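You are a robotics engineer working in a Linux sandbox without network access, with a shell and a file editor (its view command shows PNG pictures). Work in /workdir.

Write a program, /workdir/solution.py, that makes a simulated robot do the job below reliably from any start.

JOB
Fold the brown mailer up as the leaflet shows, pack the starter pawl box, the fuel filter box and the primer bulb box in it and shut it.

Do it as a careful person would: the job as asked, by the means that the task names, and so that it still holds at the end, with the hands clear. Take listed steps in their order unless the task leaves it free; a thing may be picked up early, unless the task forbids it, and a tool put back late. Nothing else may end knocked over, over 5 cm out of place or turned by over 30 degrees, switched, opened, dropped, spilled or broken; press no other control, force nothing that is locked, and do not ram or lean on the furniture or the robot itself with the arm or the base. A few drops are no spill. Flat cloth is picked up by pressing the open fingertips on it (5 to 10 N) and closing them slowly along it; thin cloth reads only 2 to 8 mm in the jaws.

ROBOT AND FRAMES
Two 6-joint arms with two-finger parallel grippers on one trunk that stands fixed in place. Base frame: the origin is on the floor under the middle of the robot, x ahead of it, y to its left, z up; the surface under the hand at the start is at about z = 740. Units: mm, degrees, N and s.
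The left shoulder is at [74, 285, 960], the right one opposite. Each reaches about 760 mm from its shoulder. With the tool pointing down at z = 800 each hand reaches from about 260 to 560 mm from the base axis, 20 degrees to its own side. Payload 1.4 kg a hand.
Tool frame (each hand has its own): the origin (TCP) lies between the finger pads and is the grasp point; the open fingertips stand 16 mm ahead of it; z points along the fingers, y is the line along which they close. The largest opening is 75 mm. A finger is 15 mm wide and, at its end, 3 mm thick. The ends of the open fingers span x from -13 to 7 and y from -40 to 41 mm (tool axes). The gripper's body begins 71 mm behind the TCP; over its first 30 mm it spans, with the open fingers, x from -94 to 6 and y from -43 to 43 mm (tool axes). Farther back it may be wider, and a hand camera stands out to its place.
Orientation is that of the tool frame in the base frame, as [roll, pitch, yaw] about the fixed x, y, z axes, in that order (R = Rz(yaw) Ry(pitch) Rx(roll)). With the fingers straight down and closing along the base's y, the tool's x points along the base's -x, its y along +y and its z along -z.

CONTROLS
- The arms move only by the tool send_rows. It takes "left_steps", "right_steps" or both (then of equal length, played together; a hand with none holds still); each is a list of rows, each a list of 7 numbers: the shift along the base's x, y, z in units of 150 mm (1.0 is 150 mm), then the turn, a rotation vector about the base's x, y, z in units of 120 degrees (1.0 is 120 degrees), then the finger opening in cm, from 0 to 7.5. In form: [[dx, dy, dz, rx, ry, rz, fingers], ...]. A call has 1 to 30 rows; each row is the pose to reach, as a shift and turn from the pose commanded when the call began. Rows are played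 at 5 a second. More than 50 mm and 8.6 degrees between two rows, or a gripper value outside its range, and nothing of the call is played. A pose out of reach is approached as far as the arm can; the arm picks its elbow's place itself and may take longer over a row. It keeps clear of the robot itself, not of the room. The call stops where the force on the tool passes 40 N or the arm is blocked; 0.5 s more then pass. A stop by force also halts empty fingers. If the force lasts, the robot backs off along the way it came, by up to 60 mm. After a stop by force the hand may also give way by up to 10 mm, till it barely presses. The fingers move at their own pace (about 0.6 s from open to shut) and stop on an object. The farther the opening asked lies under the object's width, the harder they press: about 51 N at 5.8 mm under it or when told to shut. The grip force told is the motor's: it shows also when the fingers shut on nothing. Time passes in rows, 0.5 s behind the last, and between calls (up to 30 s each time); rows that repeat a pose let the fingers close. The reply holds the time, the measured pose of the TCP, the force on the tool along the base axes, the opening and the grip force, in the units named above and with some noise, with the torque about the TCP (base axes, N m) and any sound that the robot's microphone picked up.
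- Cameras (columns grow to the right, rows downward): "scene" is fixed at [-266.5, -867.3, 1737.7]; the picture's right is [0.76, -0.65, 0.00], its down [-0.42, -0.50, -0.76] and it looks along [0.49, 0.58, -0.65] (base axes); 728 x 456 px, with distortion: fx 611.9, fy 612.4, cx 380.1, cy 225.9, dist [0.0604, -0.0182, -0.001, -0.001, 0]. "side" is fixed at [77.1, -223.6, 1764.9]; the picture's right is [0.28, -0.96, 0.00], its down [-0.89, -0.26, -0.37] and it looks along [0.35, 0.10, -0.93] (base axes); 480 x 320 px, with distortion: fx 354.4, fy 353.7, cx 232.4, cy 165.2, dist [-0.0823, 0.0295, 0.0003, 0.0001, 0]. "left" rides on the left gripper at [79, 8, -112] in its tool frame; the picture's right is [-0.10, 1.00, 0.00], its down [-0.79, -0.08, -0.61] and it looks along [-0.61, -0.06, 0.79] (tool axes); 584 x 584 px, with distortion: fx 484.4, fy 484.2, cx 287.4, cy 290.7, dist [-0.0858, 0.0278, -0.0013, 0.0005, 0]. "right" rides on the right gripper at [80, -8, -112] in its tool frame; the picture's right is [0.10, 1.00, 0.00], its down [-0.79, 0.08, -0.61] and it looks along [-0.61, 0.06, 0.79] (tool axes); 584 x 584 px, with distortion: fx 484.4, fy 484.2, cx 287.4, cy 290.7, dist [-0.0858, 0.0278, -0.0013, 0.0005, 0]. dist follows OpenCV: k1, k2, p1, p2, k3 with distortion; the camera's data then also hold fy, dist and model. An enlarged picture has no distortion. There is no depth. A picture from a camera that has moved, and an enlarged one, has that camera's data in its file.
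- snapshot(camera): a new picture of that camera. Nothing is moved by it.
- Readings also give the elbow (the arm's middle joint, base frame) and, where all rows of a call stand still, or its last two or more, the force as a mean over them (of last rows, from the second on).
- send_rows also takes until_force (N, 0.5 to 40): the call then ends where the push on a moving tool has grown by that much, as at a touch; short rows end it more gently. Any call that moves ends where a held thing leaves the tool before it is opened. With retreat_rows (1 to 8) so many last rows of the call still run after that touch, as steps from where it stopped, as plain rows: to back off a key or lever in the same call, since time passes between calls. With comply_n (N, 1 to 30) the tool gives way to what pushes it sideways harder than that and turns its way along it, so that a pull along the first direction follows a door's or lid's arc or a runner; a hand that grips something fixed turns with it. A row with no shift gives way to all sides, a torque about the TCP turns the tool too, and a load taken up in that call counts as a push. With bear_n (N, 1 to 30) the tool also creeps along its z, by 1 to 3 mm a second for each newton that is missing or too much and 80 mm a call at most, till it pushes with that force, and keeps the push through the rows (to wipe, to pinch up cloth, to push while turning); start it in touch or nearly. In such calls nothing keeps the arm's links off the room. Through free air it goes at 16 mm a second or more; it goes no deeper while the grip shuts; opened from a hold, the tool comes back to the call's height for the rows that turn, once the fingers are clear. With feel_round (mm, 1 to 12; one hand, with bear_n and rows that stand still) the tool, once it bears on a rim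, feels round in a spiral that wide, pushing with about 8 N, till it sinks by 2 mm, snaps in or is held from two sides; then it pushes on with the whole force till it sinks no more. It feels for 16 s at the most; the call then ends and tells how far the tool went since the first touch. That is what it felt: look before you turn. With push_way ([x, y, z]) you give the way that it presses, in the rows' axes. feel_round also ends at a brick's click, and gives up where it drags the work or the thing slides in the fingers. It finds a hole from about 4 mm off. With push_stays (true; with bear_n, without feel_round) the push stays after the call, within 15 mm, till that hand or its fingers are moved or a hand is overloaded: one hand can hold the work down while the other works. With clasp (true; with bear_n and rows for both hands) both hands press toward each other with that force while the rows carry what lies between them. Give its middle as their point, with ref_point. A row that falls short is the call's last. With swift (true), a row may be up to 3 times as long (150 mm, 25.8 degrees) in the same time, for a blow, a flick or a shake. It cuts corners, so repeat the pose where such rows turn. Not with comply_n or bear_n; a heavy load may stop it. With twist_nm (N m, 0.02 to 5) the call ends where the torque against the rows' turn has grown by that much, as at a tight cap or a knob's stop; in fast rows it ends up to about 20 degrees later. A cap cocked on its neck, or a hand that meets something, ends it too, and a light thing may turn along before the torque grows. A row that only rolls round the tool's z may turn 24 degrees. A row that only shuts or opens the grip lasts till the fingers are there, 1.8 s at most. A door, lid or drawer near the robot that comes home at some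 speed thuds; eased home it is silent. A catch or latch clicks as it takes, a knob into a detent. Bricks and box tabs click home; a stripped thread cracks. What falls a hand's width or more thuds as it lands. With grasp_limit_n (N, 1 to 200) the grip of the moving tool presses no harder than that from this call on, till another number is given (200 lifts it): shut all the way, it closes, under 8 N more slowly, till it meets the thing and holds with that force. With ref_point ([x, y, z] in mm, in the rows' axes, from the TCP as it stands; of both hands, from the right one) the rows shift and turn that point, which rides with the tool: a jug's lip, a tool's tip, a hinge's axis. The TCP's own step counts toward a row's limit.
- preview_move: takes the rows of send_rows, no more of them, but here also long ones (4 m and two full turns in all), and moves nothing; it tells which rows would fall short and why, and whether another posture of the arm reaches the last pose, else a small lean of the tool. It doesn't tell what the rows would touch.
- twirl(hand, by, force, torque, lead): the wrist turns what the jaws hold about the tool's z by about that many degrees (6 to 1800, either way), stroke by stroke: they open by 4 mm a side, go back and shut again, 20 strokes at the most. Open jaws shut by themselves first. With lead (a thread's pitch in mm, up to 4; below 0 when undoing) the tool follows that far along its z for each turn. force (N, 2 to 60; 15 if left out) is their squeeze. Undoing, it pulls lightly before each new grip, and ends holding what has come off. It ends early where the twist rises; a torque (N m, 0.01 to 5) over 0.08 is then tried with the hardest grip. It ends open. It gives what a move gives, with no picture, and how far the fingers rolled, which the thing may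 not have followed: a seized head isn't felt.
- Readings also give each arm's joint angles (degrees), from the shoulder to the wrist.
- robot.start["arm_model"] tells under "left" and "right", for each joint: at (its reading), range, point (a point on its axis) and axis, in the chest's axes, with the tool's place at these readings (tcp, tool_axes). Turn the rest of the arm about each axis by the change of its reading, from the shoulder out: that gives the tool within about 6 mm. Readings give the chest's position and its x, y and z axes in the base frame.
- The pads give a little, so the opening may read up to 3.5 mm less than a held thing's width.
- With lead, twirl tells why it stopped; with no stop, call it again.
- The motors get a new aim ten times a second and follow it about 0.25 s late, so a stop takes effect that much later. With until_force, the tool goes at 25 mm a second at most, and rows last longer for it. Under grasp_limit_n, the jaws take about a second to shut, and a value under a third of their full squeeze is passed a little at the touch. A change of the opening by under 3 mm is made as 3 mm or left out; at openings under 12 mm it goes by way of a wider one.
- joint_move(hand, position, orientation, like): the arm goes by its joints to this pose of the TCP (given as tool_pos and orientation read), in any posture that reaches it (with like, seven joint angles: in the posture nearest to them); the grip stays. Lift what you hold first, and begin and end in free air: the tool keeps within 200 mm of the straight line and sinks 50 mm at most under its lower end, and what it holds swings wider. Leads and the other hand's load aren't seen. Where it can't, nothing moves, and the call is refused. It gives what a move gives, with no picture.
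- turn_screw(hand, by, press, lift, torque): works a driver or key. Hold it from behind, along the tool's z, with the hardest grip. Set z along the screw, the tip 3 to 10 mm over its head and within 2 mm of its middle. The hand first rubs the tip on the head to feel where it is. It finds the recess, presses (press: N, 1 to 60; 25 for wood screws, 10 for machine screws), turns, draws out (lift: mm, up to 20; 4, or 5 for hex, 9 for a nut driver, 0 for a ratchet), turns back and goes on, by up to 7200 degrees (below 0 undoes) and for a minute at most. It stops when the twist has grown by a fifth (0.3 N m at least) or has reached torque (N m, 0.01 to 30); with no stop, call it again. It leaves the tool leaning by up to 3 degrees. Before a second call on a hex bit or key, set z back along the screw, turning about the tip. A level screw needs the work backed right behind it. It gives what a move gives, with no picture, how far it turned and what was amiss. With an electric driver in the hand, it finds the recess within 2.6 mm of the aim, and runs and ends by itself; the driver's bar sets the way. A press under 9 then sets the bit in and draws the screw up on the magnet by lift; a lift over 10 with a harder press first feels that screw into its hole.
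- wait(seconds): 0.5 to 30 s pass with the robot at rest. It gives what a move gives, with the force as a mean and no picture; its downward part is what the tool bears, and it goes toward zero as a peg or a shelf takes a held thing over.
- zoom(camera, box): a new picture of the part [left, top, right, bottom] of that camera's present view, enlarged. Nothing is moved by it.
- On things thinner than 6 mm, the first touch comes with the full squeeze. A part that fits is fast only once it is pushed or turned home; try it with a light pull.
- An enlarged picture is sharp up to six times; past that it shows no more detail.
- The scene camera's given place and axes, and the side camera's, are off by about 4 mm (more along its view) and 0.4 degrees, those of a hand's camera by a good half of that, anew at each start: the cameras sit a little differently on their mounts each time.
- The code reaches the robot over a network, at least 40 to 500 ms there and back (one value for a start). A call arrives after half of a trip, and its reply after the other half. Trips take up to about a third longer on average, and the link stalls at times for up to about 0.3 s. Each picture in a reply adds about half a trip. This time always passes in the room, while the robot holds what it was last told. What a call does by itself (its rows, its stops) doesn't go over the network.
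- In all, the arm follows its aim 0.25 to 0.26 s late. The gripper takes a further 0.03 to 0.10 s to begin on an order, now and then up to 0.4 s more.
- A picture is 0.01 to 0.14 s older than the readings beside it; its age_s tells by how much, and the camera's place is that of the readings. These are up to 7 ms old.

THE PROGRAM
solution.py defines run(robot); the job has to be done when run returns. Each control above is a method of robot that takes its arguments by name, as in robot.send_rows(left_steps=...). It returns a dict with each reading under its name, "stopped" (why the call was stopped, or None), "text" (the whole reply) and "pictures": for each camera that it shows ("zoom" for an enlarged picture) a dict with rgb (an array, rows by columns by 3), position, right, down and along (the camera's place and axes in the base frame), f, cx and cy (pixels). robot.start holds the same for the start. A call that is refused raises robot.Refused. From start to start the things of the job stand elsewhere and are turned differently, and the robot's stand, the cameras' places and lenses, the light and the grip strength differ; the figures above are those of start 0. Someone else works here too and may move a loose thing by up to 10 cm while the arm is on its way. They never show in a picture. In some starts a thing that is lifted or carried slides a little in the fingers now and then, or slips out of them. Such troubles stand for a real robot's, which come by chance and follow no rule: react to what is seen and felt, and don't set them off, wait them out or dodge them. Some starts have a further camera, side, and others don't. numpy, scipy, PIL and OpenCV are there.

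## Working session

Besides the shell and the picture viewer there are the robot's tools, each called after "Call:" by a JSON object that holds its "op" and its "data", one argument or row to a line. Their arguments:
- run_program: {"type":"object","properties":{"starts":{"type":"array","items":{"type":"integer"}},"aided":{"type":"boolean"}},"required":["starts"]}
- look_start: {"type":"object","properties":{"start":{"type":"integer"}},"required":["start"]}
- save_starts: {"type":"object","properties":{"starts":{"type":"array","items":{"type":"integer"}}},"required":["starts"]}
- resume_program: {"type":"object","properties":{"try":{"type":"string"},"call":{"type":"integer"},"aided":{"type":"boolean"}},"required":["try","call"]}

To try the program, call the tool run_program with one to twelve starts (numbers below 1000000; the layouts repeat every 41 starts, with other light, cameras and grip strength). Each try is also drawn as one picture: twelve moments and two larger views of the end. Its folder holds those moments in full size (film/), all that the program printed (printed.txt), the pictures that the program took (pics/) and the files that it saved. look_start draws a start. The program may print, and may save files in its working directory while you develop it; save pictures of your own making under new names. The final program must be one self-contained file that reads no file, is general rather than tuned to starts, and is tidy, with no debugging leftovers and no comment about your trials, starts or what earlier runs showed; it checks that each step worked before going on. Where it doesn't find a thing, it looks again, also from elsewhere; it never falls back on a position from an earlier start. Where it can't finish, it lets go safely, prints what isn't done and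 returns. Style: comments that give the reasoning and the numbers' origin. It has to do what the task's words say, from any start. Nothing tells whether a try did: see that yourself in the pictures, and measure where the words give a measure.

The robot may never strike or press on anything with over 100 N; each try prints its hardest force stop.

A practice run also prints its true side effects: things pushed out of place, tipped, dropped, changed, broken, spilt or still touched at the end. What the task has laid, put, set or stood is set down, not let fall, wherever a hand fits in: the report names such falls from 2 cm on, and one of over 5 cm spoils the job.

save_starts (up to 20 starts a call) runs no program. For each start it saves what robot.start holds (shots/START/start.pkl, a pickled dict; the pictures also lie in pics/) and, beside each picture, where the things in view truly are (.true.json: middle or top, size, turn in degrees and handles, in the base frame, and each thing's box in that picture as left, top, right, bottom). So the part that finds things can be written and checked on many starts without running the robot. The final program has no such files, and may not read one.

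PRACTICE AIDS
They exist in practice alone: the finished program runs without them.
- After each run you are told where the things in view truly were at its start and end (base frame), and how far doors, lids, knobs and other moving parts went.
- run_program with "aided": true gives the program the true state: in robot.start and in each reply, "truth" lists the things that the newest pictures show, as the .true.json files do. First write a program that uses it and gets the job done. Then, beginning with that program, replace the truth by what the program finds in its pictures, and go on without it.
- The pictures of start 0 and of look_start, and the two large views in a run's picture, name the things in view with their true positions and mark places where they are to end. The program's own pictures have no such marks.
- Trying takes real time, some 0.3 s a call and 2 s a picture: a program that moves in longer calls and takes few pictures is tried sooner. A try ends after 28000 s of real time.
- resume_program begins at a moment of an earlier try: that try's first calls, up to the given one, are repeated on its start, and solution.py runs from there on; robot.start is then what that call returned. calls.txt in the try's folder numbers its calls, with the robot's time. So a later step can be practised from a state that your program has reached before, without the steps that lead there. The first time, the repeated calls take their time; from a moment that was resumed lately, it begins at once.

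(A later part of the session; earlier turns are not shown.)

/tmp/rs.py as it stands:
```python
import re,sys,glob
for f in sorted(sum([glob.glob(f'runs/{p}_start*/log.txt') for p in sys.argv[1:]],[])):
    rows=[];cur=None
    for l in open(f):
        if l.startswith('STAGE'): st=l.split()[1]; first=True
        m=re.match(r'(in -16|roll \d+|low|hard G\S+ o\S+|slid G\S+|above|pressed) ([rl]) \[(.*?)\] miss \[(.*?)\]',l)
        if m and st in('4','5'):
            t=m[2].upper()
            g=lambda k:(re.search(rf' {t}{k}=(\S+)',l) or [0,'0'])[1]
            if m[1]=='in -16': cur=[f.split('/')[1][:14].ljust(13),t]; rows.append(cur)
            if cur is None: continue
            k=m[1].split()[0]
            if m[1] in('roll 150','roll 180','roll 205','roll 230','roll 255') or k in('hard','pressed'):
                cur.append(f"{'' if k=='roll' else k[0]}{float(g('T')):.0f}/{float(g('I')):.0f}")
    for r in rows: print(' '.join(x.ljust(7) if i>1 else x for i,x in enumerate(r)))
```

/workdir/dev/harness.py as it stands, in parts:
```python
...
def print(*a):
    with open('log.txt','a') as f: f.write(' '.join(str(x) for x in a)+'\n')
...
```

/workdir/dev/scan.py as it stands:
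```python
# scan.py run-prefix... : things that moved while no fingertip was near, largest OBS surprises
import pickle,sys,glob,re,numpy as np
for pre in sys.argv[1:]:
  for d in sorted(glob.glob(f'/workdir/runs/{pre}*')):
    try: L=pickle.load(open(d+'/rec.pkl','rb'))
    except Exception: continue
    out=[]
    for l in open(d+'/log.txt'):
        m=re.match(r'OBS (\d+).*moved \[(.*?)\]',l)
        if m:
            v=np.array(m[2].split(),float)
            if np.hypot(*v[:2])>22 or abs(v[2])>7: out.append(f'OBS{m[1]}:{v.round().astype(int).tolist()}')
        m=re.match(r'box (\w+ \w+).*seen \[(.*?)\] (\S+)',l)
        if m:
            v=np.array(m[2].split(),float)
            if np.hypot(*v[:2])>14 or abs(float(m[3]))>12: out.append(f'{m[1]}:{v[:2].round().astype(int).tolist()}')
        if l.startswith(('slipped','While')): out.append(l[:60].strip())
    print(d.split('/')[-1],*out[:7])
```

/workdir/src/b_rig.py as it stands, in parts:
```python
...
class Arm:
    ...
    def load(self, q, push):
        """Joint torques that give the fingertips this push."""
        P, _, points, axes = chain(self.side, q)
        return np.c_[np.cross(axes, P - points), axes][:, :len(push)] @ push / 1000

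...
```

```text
truly, parts that move: brown mailer right outer wall turns from 90 (shut) to 0 (open) degrees: -0 at the start, -0 to 90.4 on the way, 89.6 at the end; brown mailer right wall top turns from 90 (shut) to 0 (open) degrees: 0 at the start, 0 to 97.7 on the way, 93.2 at the end; brown mailer right front ear turns from 90 (shut) to 0 (open) degrees: -0 at the start, -33.9 to 168.8 on the way, 89.5 at the end; brown mailer right inner wall turns from 90 (shut) to 0 (open) degrees: 0 at the start, 0 to 110.1 on the way, 86.1 at the end; brown mailer right back ear turns from 90 (shut) to 0 (open) degrees: 0 at the start, -23.2 to 149.8 on the way, 89.5 at the end; brown mailer front wall turns from 90 (shut) to 0 (open) degrees: 0 at the start, 0 to 149.9 on the way, 89.4 at the end; brown mailer back wall turns from 90 (shut) to 0 (open) degrees: -0 at the start, -0 to 146.1 on the way, 90.9 at the end; brown mailer right lid wing turns from 90 (shut) to 0 (open) degrees: 0 at the start, 0 to 165.5 on the way, 89 at the end

start 66: the program ran to its end; ended at 943 s after 527 calls; force stops 0; side effects: none; picture: runs/097_start66/film.png
truly, at the start (base frame, mm): brown mailer middle [428.0, -40.0, 741.0], turned -40.0 degrees; starter pawl box middle [339.0, 269.0, 751.0], turned 45.0 degrees; brown mailer inside top [431.0, -37.0, 743.0], turned -40.0 degrees; fuel filter box middle [560.0, 303.0, 752.0], turned 131.0 degrees; primer bulb box middle [468.0, -402.0, 750.0], turned -89.0 degrees; brown mailer left inner wall middle [275.0, 87.0, 741.0], turned to 0.0 degrees (shut 90.0, open 0.0); brown mailer left wall top middle [301.0, 65.0, 741.0], turned to 0.0 degrees (shut 90.0, open 0.0); brown mailer left back ear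 middle [391.0, 103.0, 741.0], turned to 0.0 degrees (shut 90.0, open 0.0); brown mailer left outer wall middle [328.0, 43.0, 741.0], turned to -0.0 degrees (shut 90.0, open 0.0); brown mailer front wall middle [372.0, -108.0, 741.0], turned to 0.0 degrees (shut 90.0, open 0.0); brown mailer left lid wing middle [454.0, 165.0, 741.0], turned to 0.0 degrees (shut 90.0, open 0.0); brown mailer left front ear middle [280.0, -30.0, 741.0], turned to -0.0 degrees (shut 90.0, open 0.0); brown mailer back wall middle [484.0, 28.0, 741.0], turned to -0.0 degrees (shut 90.0, open 0.0); brown mailer right front ear middle [466.0, -183.0, 741.0], turned to -0.0 degrees (shut 90.0, open 0.0); brown mailer lid middle [539.0, 95.0, 741.0], turned to -0.0 degrees (shut 90.0, open 0.0); brown mailer right outer wall middle [528.0, -123.0, 741.0], turned to -0.0 degrees (shut 90.0, open 0.0)
truly, at the end (base frame, mm): brown mailer middle [388.0, -5.0, 741.0], turned -92.0 degrees; starter pawl box middle [398.0, 56.0, 754.0], turned -3.0 degrees; brown mailer inside top [392.0, -5.0, 743.0], turned -92.0 degrees; primer bulb box middle [391.0, -58.0, 753.0], turned -1.0 degrees; brown mailer right wall top middle [385.0, -100.0, 804.0], turned to 90.9 degrees (shut 90.0, open 0.0); brown mailer left wall top middle [391.0, 90.0, 804.0], turned to 93.7 degrees (shut 90.0, open 0.0); brown mailer right lid wing middle [386.0, -92.0, 779.0], turned to 89.1 degrees (shut 90.0, open 0.0); brown mailer right outer wall middle [385.0, -103.0, 773.0], turned to 89.6 degrees (shut 90.0, open 0.0); brown mailer left outer wall middle [391.0, 94.0, 773.0], turned to 89.6 degrees (shut 90.0, open 0.0); brown mailer left lid wing middle [391.0, 82.0, 779.0], turned to 89.6 degrees (shut 90.0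, open 0.0); brown mailer right inner wall middle [385.0, -96.0, 773.0], turned to 88.5 degrees (shut 90.0, open 0.0); brown mailer left front ear middle [359.0, 91.0, 772.0], turned to 89.5 degrees (shut 90.0, open 0.0); brown mailer left inner wall middle [390.0, 86.0, 773.0], turned to 85.6 degrees (shut 90.0, open 0.0); brown mailer right back ear middle [416.0, -101.0, 771.0], turned to 89.5 degrees (shut 90.0, open 0.0); brown mailer left back ear middle [421.0, 89.0, 771.0], turned to 89.5 degrees (shut 90.0, open 0.0); brown mailer lid middle [388.0, -5.0, 802.0], turned to 91.4 degrees (shut 90.0, open 0.0)
truly, parts that move: brown mailer left inner wall turns from 90 (shut) to 0 (open) degrees: 0 at the start, 0 to 106.6 on the way, 85.6 at the end; brown mailer left wall top turns from 90 (shut) to 0 (open) degrees: 0 at the start, 0 to 99.2 on the way, 93.7 at the end; brown mailer left back ear turns from 90 (shut) to 0 (open) degrees: 0 at the start, -18.8 to 152.5 on the way, 89.5 at the end; brown mailer left outer wall turns from 90 (shut) to 0 (open) degrees: -0 at the start, -0 to 90.4 on the way, 89.6 at the end; brown mailer front wall turns from 90 (shut) to 0 (open) degrees: 0 at the start, -0.1 to 148.9 on the way, 89.3 at the end; brown mailer left lid wing turns from 90 (shut) to 0 (open) degrees: 0 at the start, 0 to 166.4 on the way, 89.6 at the end; brown mailer left front ear turns from 90 (shut) to 0 (open) degrees: -0 at the start, -29.7 to 166.6 on the way, 89.5 at the end; brown mailer back wall turns from 90 (shut) to 0 (open) degrees: -0 at the start, -0.1 to 144.5 on the way, 91.1 at the end

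start 68: the program ran to its end; ended at 998 s after 547 calls; force stops 0; side effects: none; picture: runs/097_start68/film.png
truly, at the start (base frame, mm): brown mailer middle [454.0, -288.0, 741.0], turned 66.0 degrees; starter pawl box middle [329.0, 135.0, 751.0], turned -26.0 degrees; brown mailer inside top [451.0, -287.0, 743.0], turned 66.0 degrees; fuel filter box middle [461.0, 219.0, 752.0], turned -126.0 degrees; primer bulb box middle [577.0, -501.0, 750.0], turned 122.0 degrees; brown mailer right lid wing middle [338.0, -117.0, 741.0], turned to 0.0 degrees (shut 90.0, open 0.0); brown mailer lid middle [295.0, -219.0, 741.0], turned to -0.0 degrees (shut 90.0, open 0.0); brown mailer back wall middle [374.0, -253.0, 741.0], turned to -0.0 degrees (shut 90.0, open 0.0); brown mailer left lid wing middle [250.0, -319.0, 741.0], turned to 0.0 degrees (shut 90.0, open 0.0); brown mailer tuck flap middle [219.0, -185.0, 741.0], turned to -0.0 degrees (shut 90.0, open 0.0); brown mailer left back ear middle [327.0, -364.0, 741.0], turned to 0.0 degrees (shut 90.0, open 0.0); brown mailer right back ear middle [423.0, -144.0, 741.0], turned to 0.0 degrees (shut 90.0, open 0.0); brown mailer left outer wall middle [402.0, -408.0, 741.0], turned to -0.0 degrees (shut 90.0, open 0.0); brown mailer left wall top middle [388.0, -440.0, 741.0], turned to 0.0 degrees (shut 90.0, open 0.0); brown mailer right outer wall middle [506.0, -169.0, 741.0], turned to -0.0 degrees (shut 90.0, open 0.0); brown mailer left inner wall middle [375.0, -471.0, 741.0], turned to 0.0 degrees (shut 90.0, open 0.0)
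truly, at the end (base frame, mm): brown mailer middle [378.0, -4.0, 741.0], turned -90.0 degrees; starter pawl box middle [388.0, 52.0, 754.0], turned 1.0 degrees; brown mailer inside top [382.0, -4.0, 743.0], turned -90.0 degrees; fuel filter box middle [384.0, 7.0, 755.0], turned -179.0 degrees; primer bulb box middle [388.0, -58.0, 753.0], turned -177.0 degrees; brown mailer left wall top middle [378.0, 91.0, 804.0], turned to 93.6 degrees (shut 90.0, open 0.0); brown mailer right wall top middle [379.0, -99.0, 805.0], turned to 88.8 degrees (shut 90.0, open 0.0); brown mailer left lid wing middle [379.0, 83.0, 779.0], turned to 89.0 degrees (shut 90.0, open 0.0); brown mailer left outer wall middle [378.0, 94.0, 773.0], turned to 89.6 degrees (shut 90.0, open 0.0); brown mailer left inner wall middle [378.0, 87.0, 773.0], turned to 85.7 degrees (shut 90.0, open 0.0); brown mailer right lid wing middle [380.0, -92.0, 779.0], turned to 89.1 degrees (shut 90.0, open 0.0); brown mailer left front ear middle [346.0, 91.0, 772.0], turned to 89.5 degrees (shut 90.0, open 0.0); brown mailer right outer wall middle [379.0, -103.0, 773.0], turned to 89.6 degrees (shut 90.0, open 0.0); brown mailer left back ear middle [409.0, 91.0, 771.0], turned to 89.5 degrees (shut 90.0, open 0.0); brown mailer right front ear middle [347.0, -100.0, 772.0], turned to 89.5 degrees (shut 90.0, open 0.0); brown mailer right inner wall middle [379.0, -96.0, 774.0], turned to 90.6 degrees (shut 90.0, open 0.0)
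truly, parts that move: brown mailer right lid wing turns from 90 (shut) to 0 (open) degrees: 0 at the start, 0 to 167.1 on the way, 89.1 at the end; brown mailer lid turns from 90 (shut) to 0 (open) degrees: -0 at the start, -15.6 to 91.2 on the way, 91.2 at the end; brown mailer back wall turns from 90 (shut) to 0 (open) degrees: -0 at the start, -0 to 147.2 on the way, 91.2 at the end; brown mailer left lid wing turns from 90 (shut) to 0 (open) degrees: 0 at the start, 0 to 165.2 on the way, 89 at the end; brown mailer tuck flap turns from 90 (shut) to 0 (open) degrees: -0 at the start, -1.4 to 127.3 on the way, 88.4 at the end; brown mailer left back ear turns from 90 (shut) to 0 (open) degrees: 0 at the start, -26.7 to 148.1 on the way, 89.5 at the end; brown mailer right back ear turns from 90 (shut) to 0 (open) degrees: 0 at the start, -26.7 to 150.6 on the way, 89.5 at the end; brown mailer left outer wall turns from 90 (shut) to 0 (open) degrees: -0 at the start, -0 to 90.4 on the way, 89.6 at the end

start 70: the program ran to its end; ended at 975 s after 541 calls; force stops 0; side effects: none; picture: runs/097_start70/film.png
truly, at the start (base frame, mm): brown mailer middle [387.0, -85.0, 741.0], turned 6.0 degrees; starter pawl box middle [334.0, 337.0, 751.0], turned 101.0 degrees; brown mailer inside top [387.0, -81.0, 743.0], turned 6.0 degrees; fuel filter box middle [262.0, 252.0, 752.0], turned 99.0 degrees; primer bulb box middle [285.0, -299.0, 750.0], turned -114.0 degrees; brown mailer left front ear middle [277.0, -183.0, 741.0], turned to -0.0 degrees (shut 90.0, open 0.0); brown mailer left outer wall middle [258.0, -98.0, 741.0], turned to -0.0 degrees (shut 90.0, open 0.0); brown mailer left wall top middle [223.0, -101.0,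 741.0], turned to -0.0 degrees (shut 90.0, open 0.0); brown mailer front wall middle [396.0, -172.0, 741.0], turned to 0.0 degrees (shut 90.0, open 0.0); brown mailer left inner wall middle [189.0, -105.0, 741.0], turned to 0.0 degrees (shut 90.0, open 0.0); brown mailer left back ear middle [259.0, -11.0, 741.0], turned to 0.0 degrees (shut 90.0, open 0.0); brown mailer tuck flap middle [362.0, 171.0, 741.0], turned to -0.0 degrees (shut 90.0, open 0.0); brown mailer back wall middle [379.0, 3.0, 741.0], turned to -0.0 degrees (shut 90.0, open 0.0); brown mailer left lid wing middle [260.0, 78.0, 741.0], turned to 0.0 degrees (shut 90.0, open 0.0); brown mailer lid middle [370.0, 89.0, 741.0], turned to -0.0 degrees (shut 90.0, open 0.0); brown mailer right front ear middle [516.0, -159.0, 741.0], turned to -0.0 degrees (shut 90.0, open 0.0)
truly, at the end (base frame, mm): brown mailer middle [387.0, -6.0, 741.0], turned -92.0 degrees; starter pawl box middle [396.0, 54.0, 754.0], turned 178.0 degrees; brown mailer inside top [391.0, -6.0, 743.0], turned -92.0 degrees; fuel filter box middle [392.0, 6.0, 755.0], turned 178.0 degrees; primer bulb box middle [399.0, -58.0, 753.0], turned 179.0 degrees; brown mailer right wall top middle [384.0, -101.0, 804.0], turned to 92.6 degrees (shut 90.0, open 0.0); brown mailer left wall top middle [390.0, 89.0, 804.0], turned to 91.0 degrees (shut 90.0, open 0.0); brown mailer right lid wing middle [386.0, -93.0, 779.0], turned to 89.0 degrees (shut 90.0, open 0.0); brown mailer right outer wall middle [384.0, -104.0, 773.0], turned to 89.6 degrees (shut 90.0, open 0.0); brown mailer left lid wing middle [391.0, 81.0, 779.0], turned to 89.0 degrees (shut 90.0, open 0.0); brown mailer left outer wall middle [390.0, 93.0, 773.0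], turned to 89.6 degrees (shut 90.0, open 0.0); brown mailer left front ear middle [358.0, 90.0, 772.0], turned to 89.5 degrees (shut 90.0, open 0.0); brown mailer right inner wall middle [384.0, -97.0, 773.0], turned to 86.8 degrees (shut 90.0, open 0.0); brown mailer left inner wall middle [389.0, 85.0, 773.0], turned to 88.3 degrees (shut 90.0, open 0.0); brown mailer right back ear middle [415.0, -102.0, 771.0], turned to 89.5 degrees (shut 90.0, open 0.0); brown mailer left back ear middle [421.0, 88.0, 771.0], turned to 89.5 degrees (shut 90.0, open 0.0)
truly, parts that move: brown mailer left front ear turns from 90 (shut) to 0 (open) degrees: -0 at the start, -32.1 to 165.2 on the way, 89.5 at the end; brown mailer left outer wall turns from 90 (shut) to 0 (open) degrees: -0 at the start, -0 to 90.4 on the way, 89.6 at the end; brown mailer left wall top turns from 90 (shut) to 0 (open) degrees: -0 at the start, -0 to 99.3 on the way, 91 at the end; brown mailer front wall turns from 90 (shut) to 0 (open) degrees: 0 at the start, 0 to 149.5 on the way, 89.3 at the end; brown mailer left inner wall turns from 90 (shut) to 0 (open) degrees: 0 at the start, 0 to 111.2 on the way, 88.3 at the end; brown mailer left back ear turns from 90 (shut) to 0 (open) degrees: 0 at the start, -23.5 to 154.3 on the way, 89.5 at the end; brown mailer tuck flap turns from 90 (shut) to 0 (open) degrees: -0 at the start, -1.4 to 123.3 on the way, 88.1 at the end; brown mailer back wall turns from 90 (shut) to 0 (open) degrees: -0 at the start, -0 to 146.3 on the way, 90.9 at the end

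start 95: the program ran to its end; ended at 1015 s after 549 calls; force stops 0; side effects: none; picture: runs/097_start95/film.png
truly, at the start (base frame, mm): brown mailer middle [468.0, -19.0, 741.0], turned 152.0 degrees; starter pawl box middle [395.0, 284.0, 751.0], turned -44.0 degrees; brown mailer inside top [466.0, -23.0, 743.0], turned 152.0 degrees; fuel filter box middle [686.0, 136.0, 752.0], turned 36.0 degrees; primer bulb box middle [471.0, -382.0, 750.0], turned 39.0 degrees; brown mailer right lid wing middle [288.0, -121.0, 741.0], turned to 0.0 degrees (shut 90.0, open 0.0); brown mailer right front ear middle [404.0, 114.0, 741.0], turned to -0.0 degrees (shut 90.0, open 0.0); brown mailer right back ear middle [322.0, -39.0, 741.0], turned to 0.0 degrees (shut 90.0, open 0.0); brown mailer lid middle [385.0, -173.0, 741.0], turned to -0.0 degrees (shut 90.0, open 0.0); brown mailer back wall middle [426.0, -97.0, 741.0], turned to -0.0 degrees (shut 90.0, open 0.0); brown mailer right inner wall middle [293.0, 75.0, 741.0], turned to -0.0 degrees (shut 90.0, open 0.0); brown mailer right wall top middle [323.0, 59.0, 741.0], turned to -0.0 degrees (shut 90.0, open 0.0); brown mailer right outer wall middle [354.0, 42.0, 741.0], turned to -0.0 degrees (shut 90.0, open 0.0); brown mailer tuck flap middle [346.0, -246.0, 741.0], turned to -0.0 degrees (shut 90.0, open 0.0); brown mailer front wall middle [510.0, 58.0, 741.0], turned to 0.0 degrees (shut 90.0, open 0.0); brown mailer left lid wing middle [482.0, -226.0, 741.0], turned to 0.0 degrees (shut 90.0, open 0.0)
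truly, at the end (base frame, mm): brown mailer middle [392.0, -11.0, 741.0], turned -91.0 degrees; starter pawl box middle [405.0, 47.0, 754.0], turned -2.0 degrees; brown mailer inside top [396.0, -11.0, 743.0], turned -91.0 degrees; fuel filter box middle [404.0, -1.0, 755.0], turned -2.0 degrees; primer bulb box middle [400.0, -63.0, 753.0], turned -1.0 degrees; brown mailer right wall top middle [390.0, -106.0, 805.0], turned to 88.2 degrees (shut 90.0, open 0.0); brown mailer left wall top middle [394.0, 84.0, 805.0], turned to 89.5 degrees (shut 90.0, open 0.0); brown mailer right lid wing middle [391.0, -98.0, 779.0], turned to 89.4 degrees (shut 90.0, open 0.0); brown mailer right outer wall middle [390.0, -110.0, 773.0], turned to 89.6 degrees (shut 90.0, open 0.0); brown mailer right inner wall middle [390.0, -103.0, 774.0], turned to 91.1 degrees (shut 90.0, open 0.0); brown mailer right back ear middle [421.0, -107.0, 771.0], turned to 89.5 degrees (shut 90.0, open 0.0); brown mailer left outer wall middle [394.0, 87.0, 773.0], turned to 89.6 degrees (shut 90.0, open 0.0); brown mailer left lid wing middle [395.0, 76.0, 779.0], turned to 89.3 degrees (shut 90.0, open 0.0); brown mailer left front ear middle [362.0, 85.0, 772.0], turned to 89.5 degrees (shut 90.0, open 0.0); brown mailer left inner wall middle [394.0, 80.0, 774.0], turned to 89.9 degrees (shut 90.0, open 0.0); brown mailer left back ear middle [425.0, 83.0, 771.0], turned to 89.5 degrees (shut 90.0, open 0.0)
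truly, parts that move: brown mailer right lid wing turns from 90 (shut) to 0 (open) degrees: 0 at the start, 0 to 168 on the way, 89.4 at the end; brown mailer right front ear turns from 90 (shut) to 0 (open) degrees: -0 at the start, -22 to 165.7 on the way, 89.5 at the end; brown mailer right back ear turns from 90 (shut) to 0 (open) degrees: 0 at the start, -27.8 to 157 on the way, 89.5 at the end; brown mailer lid turns from 90 (shut) to 0 (open) degrees: -0 at the start, -16.4 to 91.4 on the way, 91.4 at the end; brown mailer back wall turns from 90 (shut) to 0 (open) degrees: -0 at the start, -0 to 147.9 on the way, 91 at the end; brown mailer right inner wall turns from 90 (shut) to 0 (open) degrees: -0 at the start, -0 to 110.9 on the way, 91.1 at the end; brown mailer right wall top turns from 90 (shut) to 0 (open) degrees: -0 at the start, -0 to 98.9 on the way, 88.2 at the end; brown mailer right outer wall turns from 90 (shut) to 0 (open) degrees: -0 at the start, -0 to 90.4 on the way, 89.6 at the end

start 96: the program ran to its end; ended at 993 s after 556 calls; force stops 0; side effects: none; picture: runs/097_start96/film.png
truly, at the start (base frame, mm): brown mailer middle [367.0, -37.0, 741.0], turned -107.0 degrees; starter pawl box middle [370.0, 252.0, 751.0], turned -119.0 degrees; brown mailer inside top [371.0, -39.0, 743.0], turned -107.0 degrees; fuel filter box middle [599.0, 109.0, 752.0], turned 109.0 degrees; primer bulb box middle [275.0, -325.0, 750.0], turned 48.0 degrees; brown mailer left inner wall middle [425.0, 153.0, 741.0], turned to 0.0 degrees (shut 90.0, open 0.0); brown mailer left wall top middle [415.0, 120.0, 741.0], turned to 0.0 degrees (shut 90.0, open 0.0); brown mailer left front ear middle [319.0,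 103.0, 741.0], turned to -0.0 degrees (shut 90.0, open 0.0); brown mailer left outer wall middle [405.0, 87.0, 741.0], turned to -0.0 degrees (shut 90.0, open 0.0); brown mailer right outer wall middle [329.0, -162.0, 741.0], turned to -0.0 degrees (shut 90.0, open 0.0); brown mailer right front ear middle [249.0, -127.0, 741.0], turned to -0.0 degrees (shut 90.0, open 0.0); brown mailer right wall top middle [319.0, -195.0, 741.0], turned to 0.0 degrees (shut 90.0, open 0.0); brown mailer left back ear middle [485.0, 52.0, 741.0], turned to 0.0 degrees (shut 90.0, open 0.0); brown mailer right inner wall middle [309.0, -228.0, 741.0], turned to 0.0 degrees (shut 90.0, open 0.0); brown mailer front wall middle [283.0, -12.0, 741.0], turned to 0.0 degrees (shut 90.0, open 0.0); brown mailer right back ear middle [415.0, -177.0, 741.0], turned to 0.0 degrees (shut 90.0, open 0.0)
truly, at the end (base frame, mm): brown mailer middle [397.0, -5.0, 741.0], turned -91.0 degrees; starter pawl box middle [406.0, 55.0, 754.0], turned 178.0 degrees; brown mailer inside top [401.0, -5.0, 743.0], turned -91.0 degrees; fuel filter box middle [405.0, 7.0, 755.0], turned 179.0 degrees; primer bulb box middle [403.0, -57.0, 753.0], turned -1.0 degrees; brown mailer right wall top middle [394.0, -100.0, 805.0], turned to 90.1 degrees (shut 90.0, open 0.0); brown mailer left wall top middle [399.0, 90.0, 804.0], turned to 92.4 degrees (shut 90.0, open 0.0); brown mailer right lid wing middle [396.0, -92.0, 779.0], turned to 89.3 degrees (shut 90.0, open 0.0); brown mailer left lid wing middle [399.0, 82.0, 779.0], turned to 89.4 degrees (shut 90.0, open 0.0); brown mailer right outer wall middle [394.0, -103.0, 773.0], turned to 89.6 degrees (shut 90.0, open 0.0); brown mailer left outer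 wall middle [399.0, 94.0, 773.0], turned to 89.6 degrees (shut 90.0, open 0.0); brown mailer left front ear middle [367.0, 91.0, 772.0], turned to 89.5 degrees (shut 90.0, open 0.0); brown mailer right front ear middle [363.0, -99.0, 772.0], turned to 89.5 degrees (shut 90.0, open 0.0); brown mailer right inner wall middle [395.0, -96.0, 774.0], turned to 89.3 degrees (shut 90.0, open 0.0); brown mailer left inner wall middle [399.0, 86.0, 773.0], turned to 86.9 degrees (shut 90.0, open 0.0); brown mailer right back ear middle [425.0, -101.0, 771.0], turned to 89.5 degrees (shut 90.0, open 0.0)
truly, parts that move: brown mailer left inner wall turns from 90 (shut) to 0 (open) degrees: 0 at the start, 0 to 103.3 on the way, 86.9 at the end; brown mailer left wall top turns from 90 (shut) to 0 (open) degrees: 0 at the start, 0 to 99.3 on the way, 92.4 at the end; brown mailer left front ear turns from 90 (shut) to 0 (open) degrees: -0 at the start, -27.8 to 168 on the way, 89.5 at the end; brown mailer left outer wall turns from 90 (shut) to 0 (open) degrees: -0 at the start, -0 to 90.4 on the way, 89.6 at the end; brown mailer right outer wall turns from 90 (shut) to 0 (open) degrees: -0 at the start, -0 to 90.4 on the way, 89.6 at the end; brown mailer right front ear turns from 90 (shut) to 0 (open) degrees: -0 at the start, -27.8 to 169.8 on the way, 89.5 at the end; brown mailer right wall top turns from 90 (shut) to 0 (open) degrees: 0 at the start, 0 to 98 on the way, 90.1 at the end; brown mailer left back ear turns from 90 (shut) to 0 (open) degrees: 0 at the start, -24.3 to 150.2 on the way, 89.5 at the end

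start 97: the program ran to its end; ended at 991 s after 539 calls; force stops 0; side effects: none; picture: runs/097_start97/film.png
truly, at the start (base frame, mm): brown mailer middle [431.0, -254.0, 741.0], turned 39.0 degrees; starter pawl box middle [351.0, 125.0, 751.0], turned -63.0 degrees; brown mailer inside top [428.0, -251.0, 743.0], turned 39.0 degrees; fuel filter box middle [488.0, 141.0, 752.0], turned 70.0 degrees; primer bulb box middle [435.0, -601.0, 750.0], turned -74.0 degrees; brown mailer left back ear middle [283.0, -261.0, 741.0], turned to 0.0 degrees (shut 90.0, open 0.0); brown mailer left wall top middle [302.0, -357.0, 741.0], turned to 0.0 degrees (shut 90.0, open 0.0); brown mailer left outer wall middle [329.0, -335.0, 741.0], turned to -0.0 degrees (shut 90.0, open 0.0); brown mailer tuck flap middle [270.0, -53.0, 741.0], turned to -0.0 degrees (shut 90.0, open 0.0); brown mailer left inner wall middle [275.0, -378.0, 741.0], turned to 0.0 degrees (shut 90.0, open 0.0); brown mailer left lid wing middle [236.0, -186.0, 741.0], turned to 0.0 degrees (shut 90.0, open 0.0); brown mailer lid middle [322.0, -117.0, 741.0], turned to -0.0 degrees (shut 90.0, open 0.0); brown mailer back wall middle [376.0, -185.0, 741.0], turned to -0.0 degrees (shut 90.0, open 0.0); brown mailer right lid wing middle [408.0, -48.0, 741.0], turned to 0.0 degrees (shut 90.0, open 0.0); brown mailer left front ear middle [391.0, -396.0, 741.0], turned to -0.0 degrees (shut 90.0, open 0.0); brown mailer front wall middle [485.0, -322.0, 741.0], turned to 0.0 degrees (shut 90.0, open 0.0)
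truly, at the end (base frame, mm): brown mailer middle [376.0, -5.0, 741.0], turned -90.0 degrees; starter pawl box middle [384.0, 53.0, 754.0], turned -1.0 degrees; fuel filter box middle [384.0, 6.0, 755.0], turned 180.0 degrees; primer bulb box middle [390.0, -57.0, 753.0], turned 0.0 degrees; brown mailer right wall top middle [377.0, -100.0, 805.0], turned to 89.7 degrees (shut 90.0, open 0.0); brown mailer left wall top middle [376.0, 91.0, 804.0], turned to 93.0 degrees (shut 90.0, open 0.0); brown mailer right lid wing middle [378.0, -92.0, 779.0], turned to 89.1 degrees (shut 90.0, open 0.0); brown mailer right outer wall middle [377.0, -103.0, 773.0], turned to 89.6 degrees (shut 90.0, open 0.0); brown mailer right inner wall middle [377.0, -96.0, 774.0], turned to 89.7 degrees (shut 90.0, open 0.0); brown mailer left lid wing middle [378.0, 83.0, 779.0], turned to 89.0 degrees (shut 90.0, open 0.0); brown mailer right front ear middle [345.0, -100.0, 772.0], turned to 89.5 degrees (shut 90.0, open 0.0); brown mailer left outer wall middle [376.0, 94.0, 773.0], turned to 89.6 degrees (shut 90.0, open 0.0); brown mailer left front ear middle [345.0, 90.0, 772.0], turned to 89.5 degrees (shut 90.0, open 0.0); brown mailer left inner wall middle [376.0, 87.0, 773.0], turned to 86.4 degrees (shut 90.0, open 0.0); brown mailer right back ear middle [408.0, -100.0, 771.0], turned to 89.5 degrees (shut 90.0, open 0.0); brown mailer left back ear middle [407.0, 91.0, 771.0], turned to 89.5 degrees (shut 90.0, open 0.0)
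truly, parts that move: brown mailer left back ear turns from 90 (shut) to 0 (open) degrees: 0 at the start, -17.4 to 150.8 on the way, 89.5 at the end; brown mailer left wall top turns from 90 (shut) to 0 (open) degrees: 0 at the start, 0 to 99.5 on the way, 93 at the end; brown mailer left outer wall turns from 90 (shut) to 0 (open) degrees: -0 at the start, -0 to 90.4 on the way, 89.6 at the end; brown mailer tuck flap turns from 90 (shut) to 0 (open) degrees: -0 at the start, -0.9 to 124.4 on the way, 88.1 at the end; brown mailer left inner wall turns from 90 (shut) to 0 (open) degrees: 0 at the start, 0 to 109.2 on the way, 86.4 at the end; brown mailer left lid wing turns from 90 (shut) to 0 (open) degrees: 0 at the start, 0 to 169 on the way, 89 at the end; brown mailer lid turns from 90 (shut) to 0 (open) degrees: -0 at the start, -15.3 to 91.5 on the way, 91.5 at the end; brown mailer back wall turns from 90 (shut) to 0 (open) degrees: -0 at the start, -0 to 143.9 on the way, 90.9 at the end

start 98: the program ran to its end; ended at 993 s after 557 calls; force stops 1, the hardest at 40 N; side effects: none; picture: runs/097_start98/film.png
truly, at the start (base frame, mm): brown mailer middle [407.0, 54.0, 741.0], turned -63.0 degrees; starter pawl box middle [263.0, 379.0, 751.0], turned 56.0 degrees; brown mailer inside top [411.0, 56.0, 743.0], turned -63.0 degrees; fuel filter box middle [509.0, 362.0, 752.0], turned -143.0 degrees; primer bulb box middle [317.0, -345.0, 750.0], turned -48.0 degrees; brown mailer front wall middle [329.0, 14.0, 741.0], turned to 0.0 degrees (shut 90.0, open 0.0); brown mailer right front ear middle [384.0, -92.0, 741.0], turned to -0.0 degrees (shut 90.0, open 0.0); brown mailer left inner wall middle [317.0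, 231.0, 741.0], turned to 0.0 degrees (shut 90.0, open 0.0); brown mailer left wall top middle [332.0, 201.0, 741.0], turned to 0.0 degrees (shut 90.0, open 0.0); brown mailer left outer wall middle [348.0, 170.0, 741.0], turned to -0.0 degrees (shut 90.0, open 0.0); brown mailer left front ear middle [275.0, 122.0, 741.0], turned to -0.0 degrees (shut 90.0, open 0.0); brown mailer left back ear middle [430.0, 200.0, 741.0], turned to 0.0 degrees (shut 90.0, open 0.0); brown mailer right outer wall middle [466.0, -62.0, 741.0], turned to -0.0 degrees (shut 90.0, open 0.0); brown mailer right wall top middle [482.0, -93.0, 741.0], turned to 0.0 degrees (shut 90.0, open 0.0); brown mailer right inner wall middle [498.0, -123.0, 741.0], turned to 0.0 degrees (shut 90.0, open 0.0); brown mailer left lid wing middle [513.0, 232.0, 741.0], turned to 0.0 degrees (shut 90.0, open 0.0)
truly, at the end (base frame, mm): brown mailer middle [383.0, 9.0, 741.0], turned -87.0 degrees; starter pawl box middle [391.0, 67.0, 754.0], turned 2.0 degrees; fuel filter box middle [390.0, 20.0, 755.0], turned -178.0 degrees; primer bulb box middle [391.0, -44.0, 753.0], turned 2.0 degrees; brown mailer left wall top middle [378.0, 105.0, 805.0], turned to 87.9 degrees (shut 90.0, open 0.0); brown mailer right wall top middle [387.0, -86.0, 804.0], turned to 91.1 degrees (shut 90.0, open 0.0); brown mailer left lid wing middle [380.0, 97.0, 779.0], turned to 89.1 degrees (shut 90.0, open 0.0); brown mailer left outer wall middle [378.0, 108.0, 773.0], turned to 89.6 degrees (shut 90.0, open 0.0); brown mailer right lid wing middle [388.0, -78.0, 779.0], turned to 89.2 degrees (shut 90.0, open 0.0); brown mailer right outer wall middle [387.0, -89.0, 773.0], turned to 89.6 degrees (shut 90.0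, open 0.0); brown mailer left inner wall middle [378.0, 101.0, 774.0], turned to 91.4 degrees (shut 90.0, open 0.0); brown mailer left front ear middle [346.0, 103.0, 772.0], turned to 89.5 degrees (shut 90.0, open 0.0); brown mailer right front ear middle [355.0, -87.0, 772.0], turned to 89.5 degrees (shut 90.0, open 0.0); brown mailer right inner wall middle [387.0, -82.0, 773.0], turned to 88.2 degrees (shut 90.0, open 0.0); brown mailer left back ear middle [409.0, 106.0, 771.0], turned to 89.5 degrees (shut 90.0, open 0.0); brown mailer right back ear middle [418.0, -84.0, 771.0], turned to 89.5 degrees (shut 90.0, open 0.0)
truly, parts that move: brown mailer front wall turns from 90 (shut) to 0 (open) degrees: 0 at the start, 0 to 148.5 on the way, 89.3 at the end; brown mailer right front ear turns from 90 (shut) to 0 (open) degrees: -0 at the start, -27.8 to 165.7 on the way, 89.5 at the end; brown mailer left inner wall turns from 90 (shut) to 0 (open) degrees: 0 at the start, 0 to 110.6 on the way, 91.4 at the end; brown mailer left wall top turns from 90 (shut) to 0 (open) degrees: 0 at the start, 0 to 99.3 on the way, 87.9 at the end; brown mailer left outer wall turns from 90 (shut) to 0 (open) degrees: -0 at the start, -0 to 90.4 on the way, 89.6 at the end; brown mailer left front ear turns from 90 (shut) to 0 (open) degrees: -0 at the start, -27.8 to 169.1 on the way, 89.5 at the end; brown mailer left back ear turns from 90 (shut) to 0 (open) degrees: 0 at the start, -24.2 to 153.8 on the way, 89.5 at the end; brown mailer right outer wall turns from 90 (shut) to 0 (open) degrees: -0 at the start, -0 to 90.4 on the way, 89.6 at the end
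```

```bash
cd /workdir && for d in runs/097_start*; do echo "$d $(grep -E '^(DONE|FAILED)' $d/log.txt) | $(grep -E '^While' $d/log.txt | cut -c1-110 | tr '\n' ';') back: $(grep '^back seen' $d/log.txt | awk '{print $3}' | tr '\n' ' ')"; done; python3 dev/scan.py 097 | cut -c1-200; python3 /tmp/rs.py 097 | awk '{print $1,$2,$5,$8,$9}' | paste - - 
```

```text
runs/097_start62 DONE 958.5 |  back: 87.3 
runs/097_start64 DONE 1134.3 |  back: 87.1 
runs/097_start65 DONE 998.5 |  back: 87.6 
runs/097_start66 DONE 942.6 |  back: 85.8 
runs/097_start68 DONE 997.0 |  back: 88.2 
runs/097_start70 DONE 974.2 |  back: 87.7 
runs/097_start95 DONE 1014.0 |  back: 88.5 
runs/097_start96 DONE 992.4 |  back: 87.3 
runs/097_start97 DONE 990.5 |  back: 85.9 
runs/097_start98 DONE 992.4 | While raising the front and back walls: a move was stopped: stopped in row 3 (right hand): the force on the to; back: 88.4 
097_start62 OBS99:[19, -35, 22] OBS108:[-2, -9, 8]
097_start64 OBS106:[-35, -40, 29] OBS115:[-20, -15, 16] fuel filter:[-33, -71]
097_start65 OBS110:[-12, -26, 17] OBS119:[-22, -12, 12]
097_start66 OBS76:[8, -2, -17] OBS85:[1, 1, -8]
097_start68 OBS95:[1, -48, 15]
097_start70 fuel filter:[-113, 50] fuel filter:[15, -36]
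097_start95 OBS113:[19, -16, -10]
097_start96 fuel filter:[35, 51] OBS110:[-16, -27, 22] OBS119:[-18, -12, 15] OBS128:[-12, -3, 10]
097_start97 OBS98:[15, -57, 18]
097_start98 OBS78:[-19, 36, -34] OBS87:[-12, 12, -18] OBS96:[-9, 5, -12] While raising the front and back walls: a move was stopped: fuel filter:[-3, -19]
097_start62 R 92/25 h69/111 p89/92	097_start62 L 99/16 h77/104 p94/86
097_start64 R 94/23 h70/110 p94/86	097_start64 L 99/17 h70/110 p86/94
097_start65 R 94/21 h70/110 p94/86	097_start65 L 99/16 h72/108 p94/86
097_start66 R 88/27 h70/111 p92/88	097_start66 L 99/16 h74/107 p95/86
097_start68 R 95/18 h70/110 p90/90	097_start68 L 99/16 h72/108 p95/86
097_start70 R 91/25 h68/112 p93/87	097_start70 L 99/16 h69/111 p92/88
097_start95 R 99/17 h69/111 p89/91	097_start95 L 99/14 h71/109 p91/90
097_start96 R 94/24 h71/110 p91/89	097_start96 L 99/15 h77/103 p94/87
097_start97 R 90/26 h70/110 p91/90	097_start97 L 100/16 h71/109 p94/86
097_start98 R 95/19 h71/109 p92/88	097_start98 L 99/16 h70/111 p89/91
```

```bash
cd /workdir && python3 - <<'E'
import pickle
L=pickle.load(open('runs/097_start98/rec.pkl','rb'))
for i,(n,k,r) in enumerate(L):
    if r.get('stopped'): print(i,n,r['stopped'],r.get('clock'), {a:b for a,b in k.items() if 'steps' not in a}, {a:len(b) for a,b in k.items() if 'steps' in a}); print(r['text'][:700])
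E
grep -nE "^(STAGE|CHECKPOINT)" runs/097_start98/log.txt | cut -c1-90 | head -30
```

```text
148 send_rows stopped in row 3 (right hand): the force on the tool passed its limit at 40 N (the readings are from after the stop); the commanded pose is now the measured one 280.4 {} {'left_steps': 3}
clock: 280.4
left_tool_pos: [426.4, 191.0, 871.3]
left_orientation: [-175.1, -2.1, 174.9]
left_ft_force: [-2.8, 0.3, -0.4]
left_wrist_torque: [-0.03, -0.04, 0.0]
left_opening: 68.8
left_grip_force: 0.0
left_joint angles: [13.3, 38.7, 0.0, 78.1, 64.6, 84.9, 8.3]
left_elbow: [240.0, 257.0, 1166.0]
right_tool_pos: [387.2, -35.2, 766.6]
right_orientation: [159.6, 0.4, 175.7]
right_ft_force: [0.6, -0.6, 0.4]
right_wrist_torque: [0.02, 0.05, 0.03]
right_opening: 4.8
right_grip_force: 0.1
right_joint angles: [29.1, 44.1, 0.0, 97.4, 26.6, 73.3, 35.1]
right_elbow: [238.1, -201.0, 1150.0]
left joints allow a turn about the tool's z of: [130.0, -110.0]
chest position: [0.1, 0.0, 960.1]
chest axes: [[1.
377 send_rows stopped in row 2 (left hand): the held thing left the tool; the commanded pose is now the measured one 693.4 {} {'left_steps': 2}
clock: 693.4
left_tool_pos: [366.0, 98.8, 782.0]
left_orientation: [179.3, 20.8, -179.0]
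left_ft_force: [-0.1, 2.9, 1.4]
left_wrist_torque: [-0.71, -0.06, -0.14]
left_opening: 19.2
left_grip_force: 38.5
left_joint angles: [35.3, 28.1, 0.0, 117.7, 17.6, 102.7, 34.5]
left_elbow: [177.9, 216.9, 1192.9]
right_tool_pos: [341.3, -52.8, 796.0]
right_orientation: [179.7, 26.4, -89.3]
right_ft_force: [-0.5, -1.6, 1.9]
right_wrist_torque: [0.29, 0.04, -0.02]
right_opening: 2.2
right_grip_force: 56.5
right_joint angles: [36.9, 26.7, 0.0, 116.5, 20.7, 68.8, -50.8]
right_elbow: [171.0, -217.1, 1196.1]
left joints allow a turn about the tool's z of: [80.0, -80.0]
chest position: [0.0, 0.0, 960.1]
chest ax
545 send_rows stopped in row 2 (left hand): the held thing left the tool; the commanded pose is now the measured one 979.0 {} {'left_steps': 2}
clock: 979.0
left_tool_pos: [374.6, 11.2, 836.9]
left_orientation: [154.1, 23.4, 81.3]
left_ft_force: [-0.8, 0.2, 1.5]
left_wrist_torque: [-0.02, 0.01, 0.03]
left_opening: 48.1
left_grip_force: 0.9
left_joint angles: [46.5, 21.1, 0.0, 120.2, 4.4, 89.2, -46.4]
left_elbow: [139.1, 217.0, 1205.9]
right_tool_pos: [370.5, -204.0, 1039.7]
right_orientation: [-178.0, 25.4, -100.2]
right_ft_force: [1.1, 0.3, 0.3]
right_wrist_torque: [-0.02, 0.0, -0.01]
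right_opening: 75.1
right_grip_force: 0.1
right_joint angles: [12.4, 5.5, 0.0, 84.9, 77.3, 67.5, -64.5]
right_elbow: [103.9, -290.1, 1223.0]
left joints allow a turn about the tool's z of: [70.0, -170.0]
chest position: [0.0, 0.0, 960.1]
chest axes: [
1:STAGE 0 finding the mailer and the boxes clock 0.0
21:CHECKPOINT s0 clock 89.9 calls 51
22:STAGE 1 raising the front and back walls clock 89.9
125:CHECKPOINT s1 clock 408.4 calls 210
126:STAGE 2 folding in the left ears clock 408.4
168:CHECKPOINT s2 clock 510.7 calls 275
169:STAGE 3 folding in the right ears clock 510.7
199:CHECKPOINT s3 clock 568.7 calls 310
200:STAGE 4 folding the right side wall clock 568.7
235:CHECKPOINT s4 clock 656.0 calls 354
236:STAGE 5 folding the left side wall clock 656.0
265:CHECKPOINT s5 clock 725.5 calls 393
266:STAGE 6 packing the starter pawl box clock 725.5
278:CHECKPOINT s6 clock 759.8 calls 414
279:STAGE 7 packing the fuel filter box clock 759.8
295:CHECKPOINT s7 clock 797.8 calls 436
296:STAGE 8 packing the primer bulb box clock 797.8
309:CHECKPOINT s8 clock 833.6 calls 455
310:STAGE 9 bending the lid's right wing clock 833.6
334:CHECKPOINT s9 clock 881.5 calls 484
335:STAGE 10 bending the lid's left wing clock 881.5
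359:CHECKPOINT s10 clock 929.4 calls 513
360:STAGE 11 shutting the lid clock 929.4
397:CHECKPOINT s11 clock 992.4 calls 557
```

```bash
cd /workdir && grep -n "While" runs/097_start98/log.txt | cut -c1-200; n=$(grep -n "^While" runs/097_start98/log.txt | head -1 | cut -d: -f1); sed -n "$((n-12)),$((n+5))p" runs/097_start98/log.txt | cut -c1-210; python3 - <<'E'
import pickle
L=pickle.load(open('runs/097_start98/rec.pkl','rb'))
for i in range(138,150):
    n,k,r=L[i]
    print(i,n,list(k)[:3],r.get('clock'),r.get('right_tool_pos'),r.get('right_ft_force'),r.get('left_tool_pos'),r.get('left_ft_force'))
E
```

```text
86:While raising the front and back walls: a move was stopped: stopped in row 3 (right hand): the force on the tool passed its limit at 40 N (the readings are from after the stop); the commanded pose 
travel left 0.0 1 [ 68.7 209. ]
travel right 0.0 1 [ 25.9 206.2]
OBS 135 t0 [360.9 -24.3  -4.7] moved [-0.2  0.8 -0.1] err [-5.1 -7.3 -0.7] fit 0.008 cpu 0.6 front 66/66 back 2/0 lid -3/-0
travel right 0.0 1 [206.2  31.7]
OBS 138 t0 [360.9 -25.2  -4.9] moved [-0.  -1.  -0.1] err [-5.1 -8.2 -0.9] fit 0.005 cpu 0.1
travel left 0.0 1 [209.   38.5]
edge l [ 50.5 250.5   3. ] miss [ 0.5 -0.1  0.5] F[ 0.3 -5.4 -3.3] o69 M[366, -17, 741] -4.0 t0 F=66.0
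crack 5 4 r229.0 l [ 49.8 250.3  20.5] miss [-0.2  0.5 -2.4] F[-0.1 -5.5  1.6] o69 M[366, -17, 741] -4.0 t0 F=66.0 B=2.5 L=2.6
crack 10 10 r228.6 l [ 49.8 247.3  41. ] miss [-0.2  0.  -1.7] F[-0.1 -5.6  1.7] o70 M[366, -17, 741] -4.0 t0 F=66.0 B=4.9 L=5.9 T=1.4
crack 15 15 r228.3 l [ 50.3 242.4  62.6] miss [ 0.3 -0.7  0.4] F[-0.4 -5.7  0.8] o70 M[366, -17, 741] -4.0 t0 F=66.0 B=7.6 L=9.3 T=3.2
crack 20 20 r227.9 l [ 50.5 236.3  80.7] miss [ 0.5 -0.8 -0.6] F[-0.5 -5.6  0.4] o70 M[366, -17, 741] -4.0 t0 F=66.0 B=9.8 L=12.3 T=4.7
crack 25 25 r227.0 l [ 50.1 228.4  98.1] miss [ 0.1 -1.2 -1.7] F[-0.4 -5.5  0.2] o69 M[366, -17, 741] -4.0 t0 F=66.0 B=12.5 L=14.8 T=5.8
While raising the front and back walls: a move was stopped: stopped in row 3 (right hand): the force on the tool passed its limit at 40 N (the readings are from after the stop); the commanded pose is now the me
travel left 0.0 1 [155.1 209. ]
travel right 0.0 1 [  2.7 206.2]
OBS 156 t0 [361.2 -26.8  -5. ] moved [ 0.3 -2.6 -0.2] err [-5.8 -7.8 -1. ] fit 0.006 cpu 0.5 front 67/66 back 2/-0 lid 0/3
travel right 0.0 1 [206.4  30.5]
OBS 160 t0 [360.5 -27.1  -5. ] moved [-0.7 -0.3 -0. ] err [-6.5 -8.1 -1. ] fit 0.006 cpu 0.1
138 snapshot ['camera'] None None None None None
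139 send_rows ['right_steps'] 263.9 [386.6, -38.5, 761.2] [2.1, -0.5, 17.4] [364.6, 226.4, 1033.0] [1.0, 0.1, -0.7]
140 send_rows ['left_steps'] 268.9 [386.5, -38.5, 761.2] [2.0, -1.3, 19.6] [429.4, 244.4, 796.5] [-3.7, -0.5, 1.3]
141 send_rows ['left_steps'] 270.0 [386.5, -38.5, 761.2] [2.0, 0.3, 17.3] [431.6, 243.9, 766.7] [1.6, 0.4, 0.9]
142 send_rows ['left_steps'] 272.3 [386.6, -38.6, 761.2] [2.7, -0.9, 18.3] [430.8, 228.0, 757.8] [0.6, 6.9, 4.7]
143 send_rows ['left_steps'] 273.7 [386.5, -38.6, 761.2] [1.1, 0.0, 16.7] [430.1, 227.6, 776.6] [0.3, 5.1, -1.8]
144 send_rows ['left_steps'] 275.0 [386.5, -38.6, 761.2] [1.6, -0.2, 17.4] [430.1, 224.7, 797.1] [0.3, 6.2, -1.9]
145 send_rows ['left_steps'] 276.2 [386.5, -38.6, 761.2] [1.7, -0.8, 17.5] [430.1, 219.8, 818.6] [0.8, 6.4, -0.6]
146 send_rows ['left_steps'] 277.5 [386.5, -38.6, 761.2] [1.4, -0.7, 17.1] [429.9, 213.9, 836.7] [1.2, 5.4, -1.3]
147 send_rows ['left_steps'] 278.8 [386.5, -38.6, 761.2] [2.9, -0.8, 17.8] [429.2, 206.2, 854.2] [-1.9, 5.9, -0.2]
148 send_rows ['left_steps'] 280.4 [387.2, -35.2, 766.6] [0.6, -0.6, 0.4] [426.4, 191.0, 871.3] [-2.8, 0.3, -0.4]
149 send_rows ['left_steps'] 282.9 [387.6, -36.0, 765.9] [-0.2, -0.7, 1.0] [428.9, 200.6, 938.3] [3.2, -0.7, 0.7]
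```

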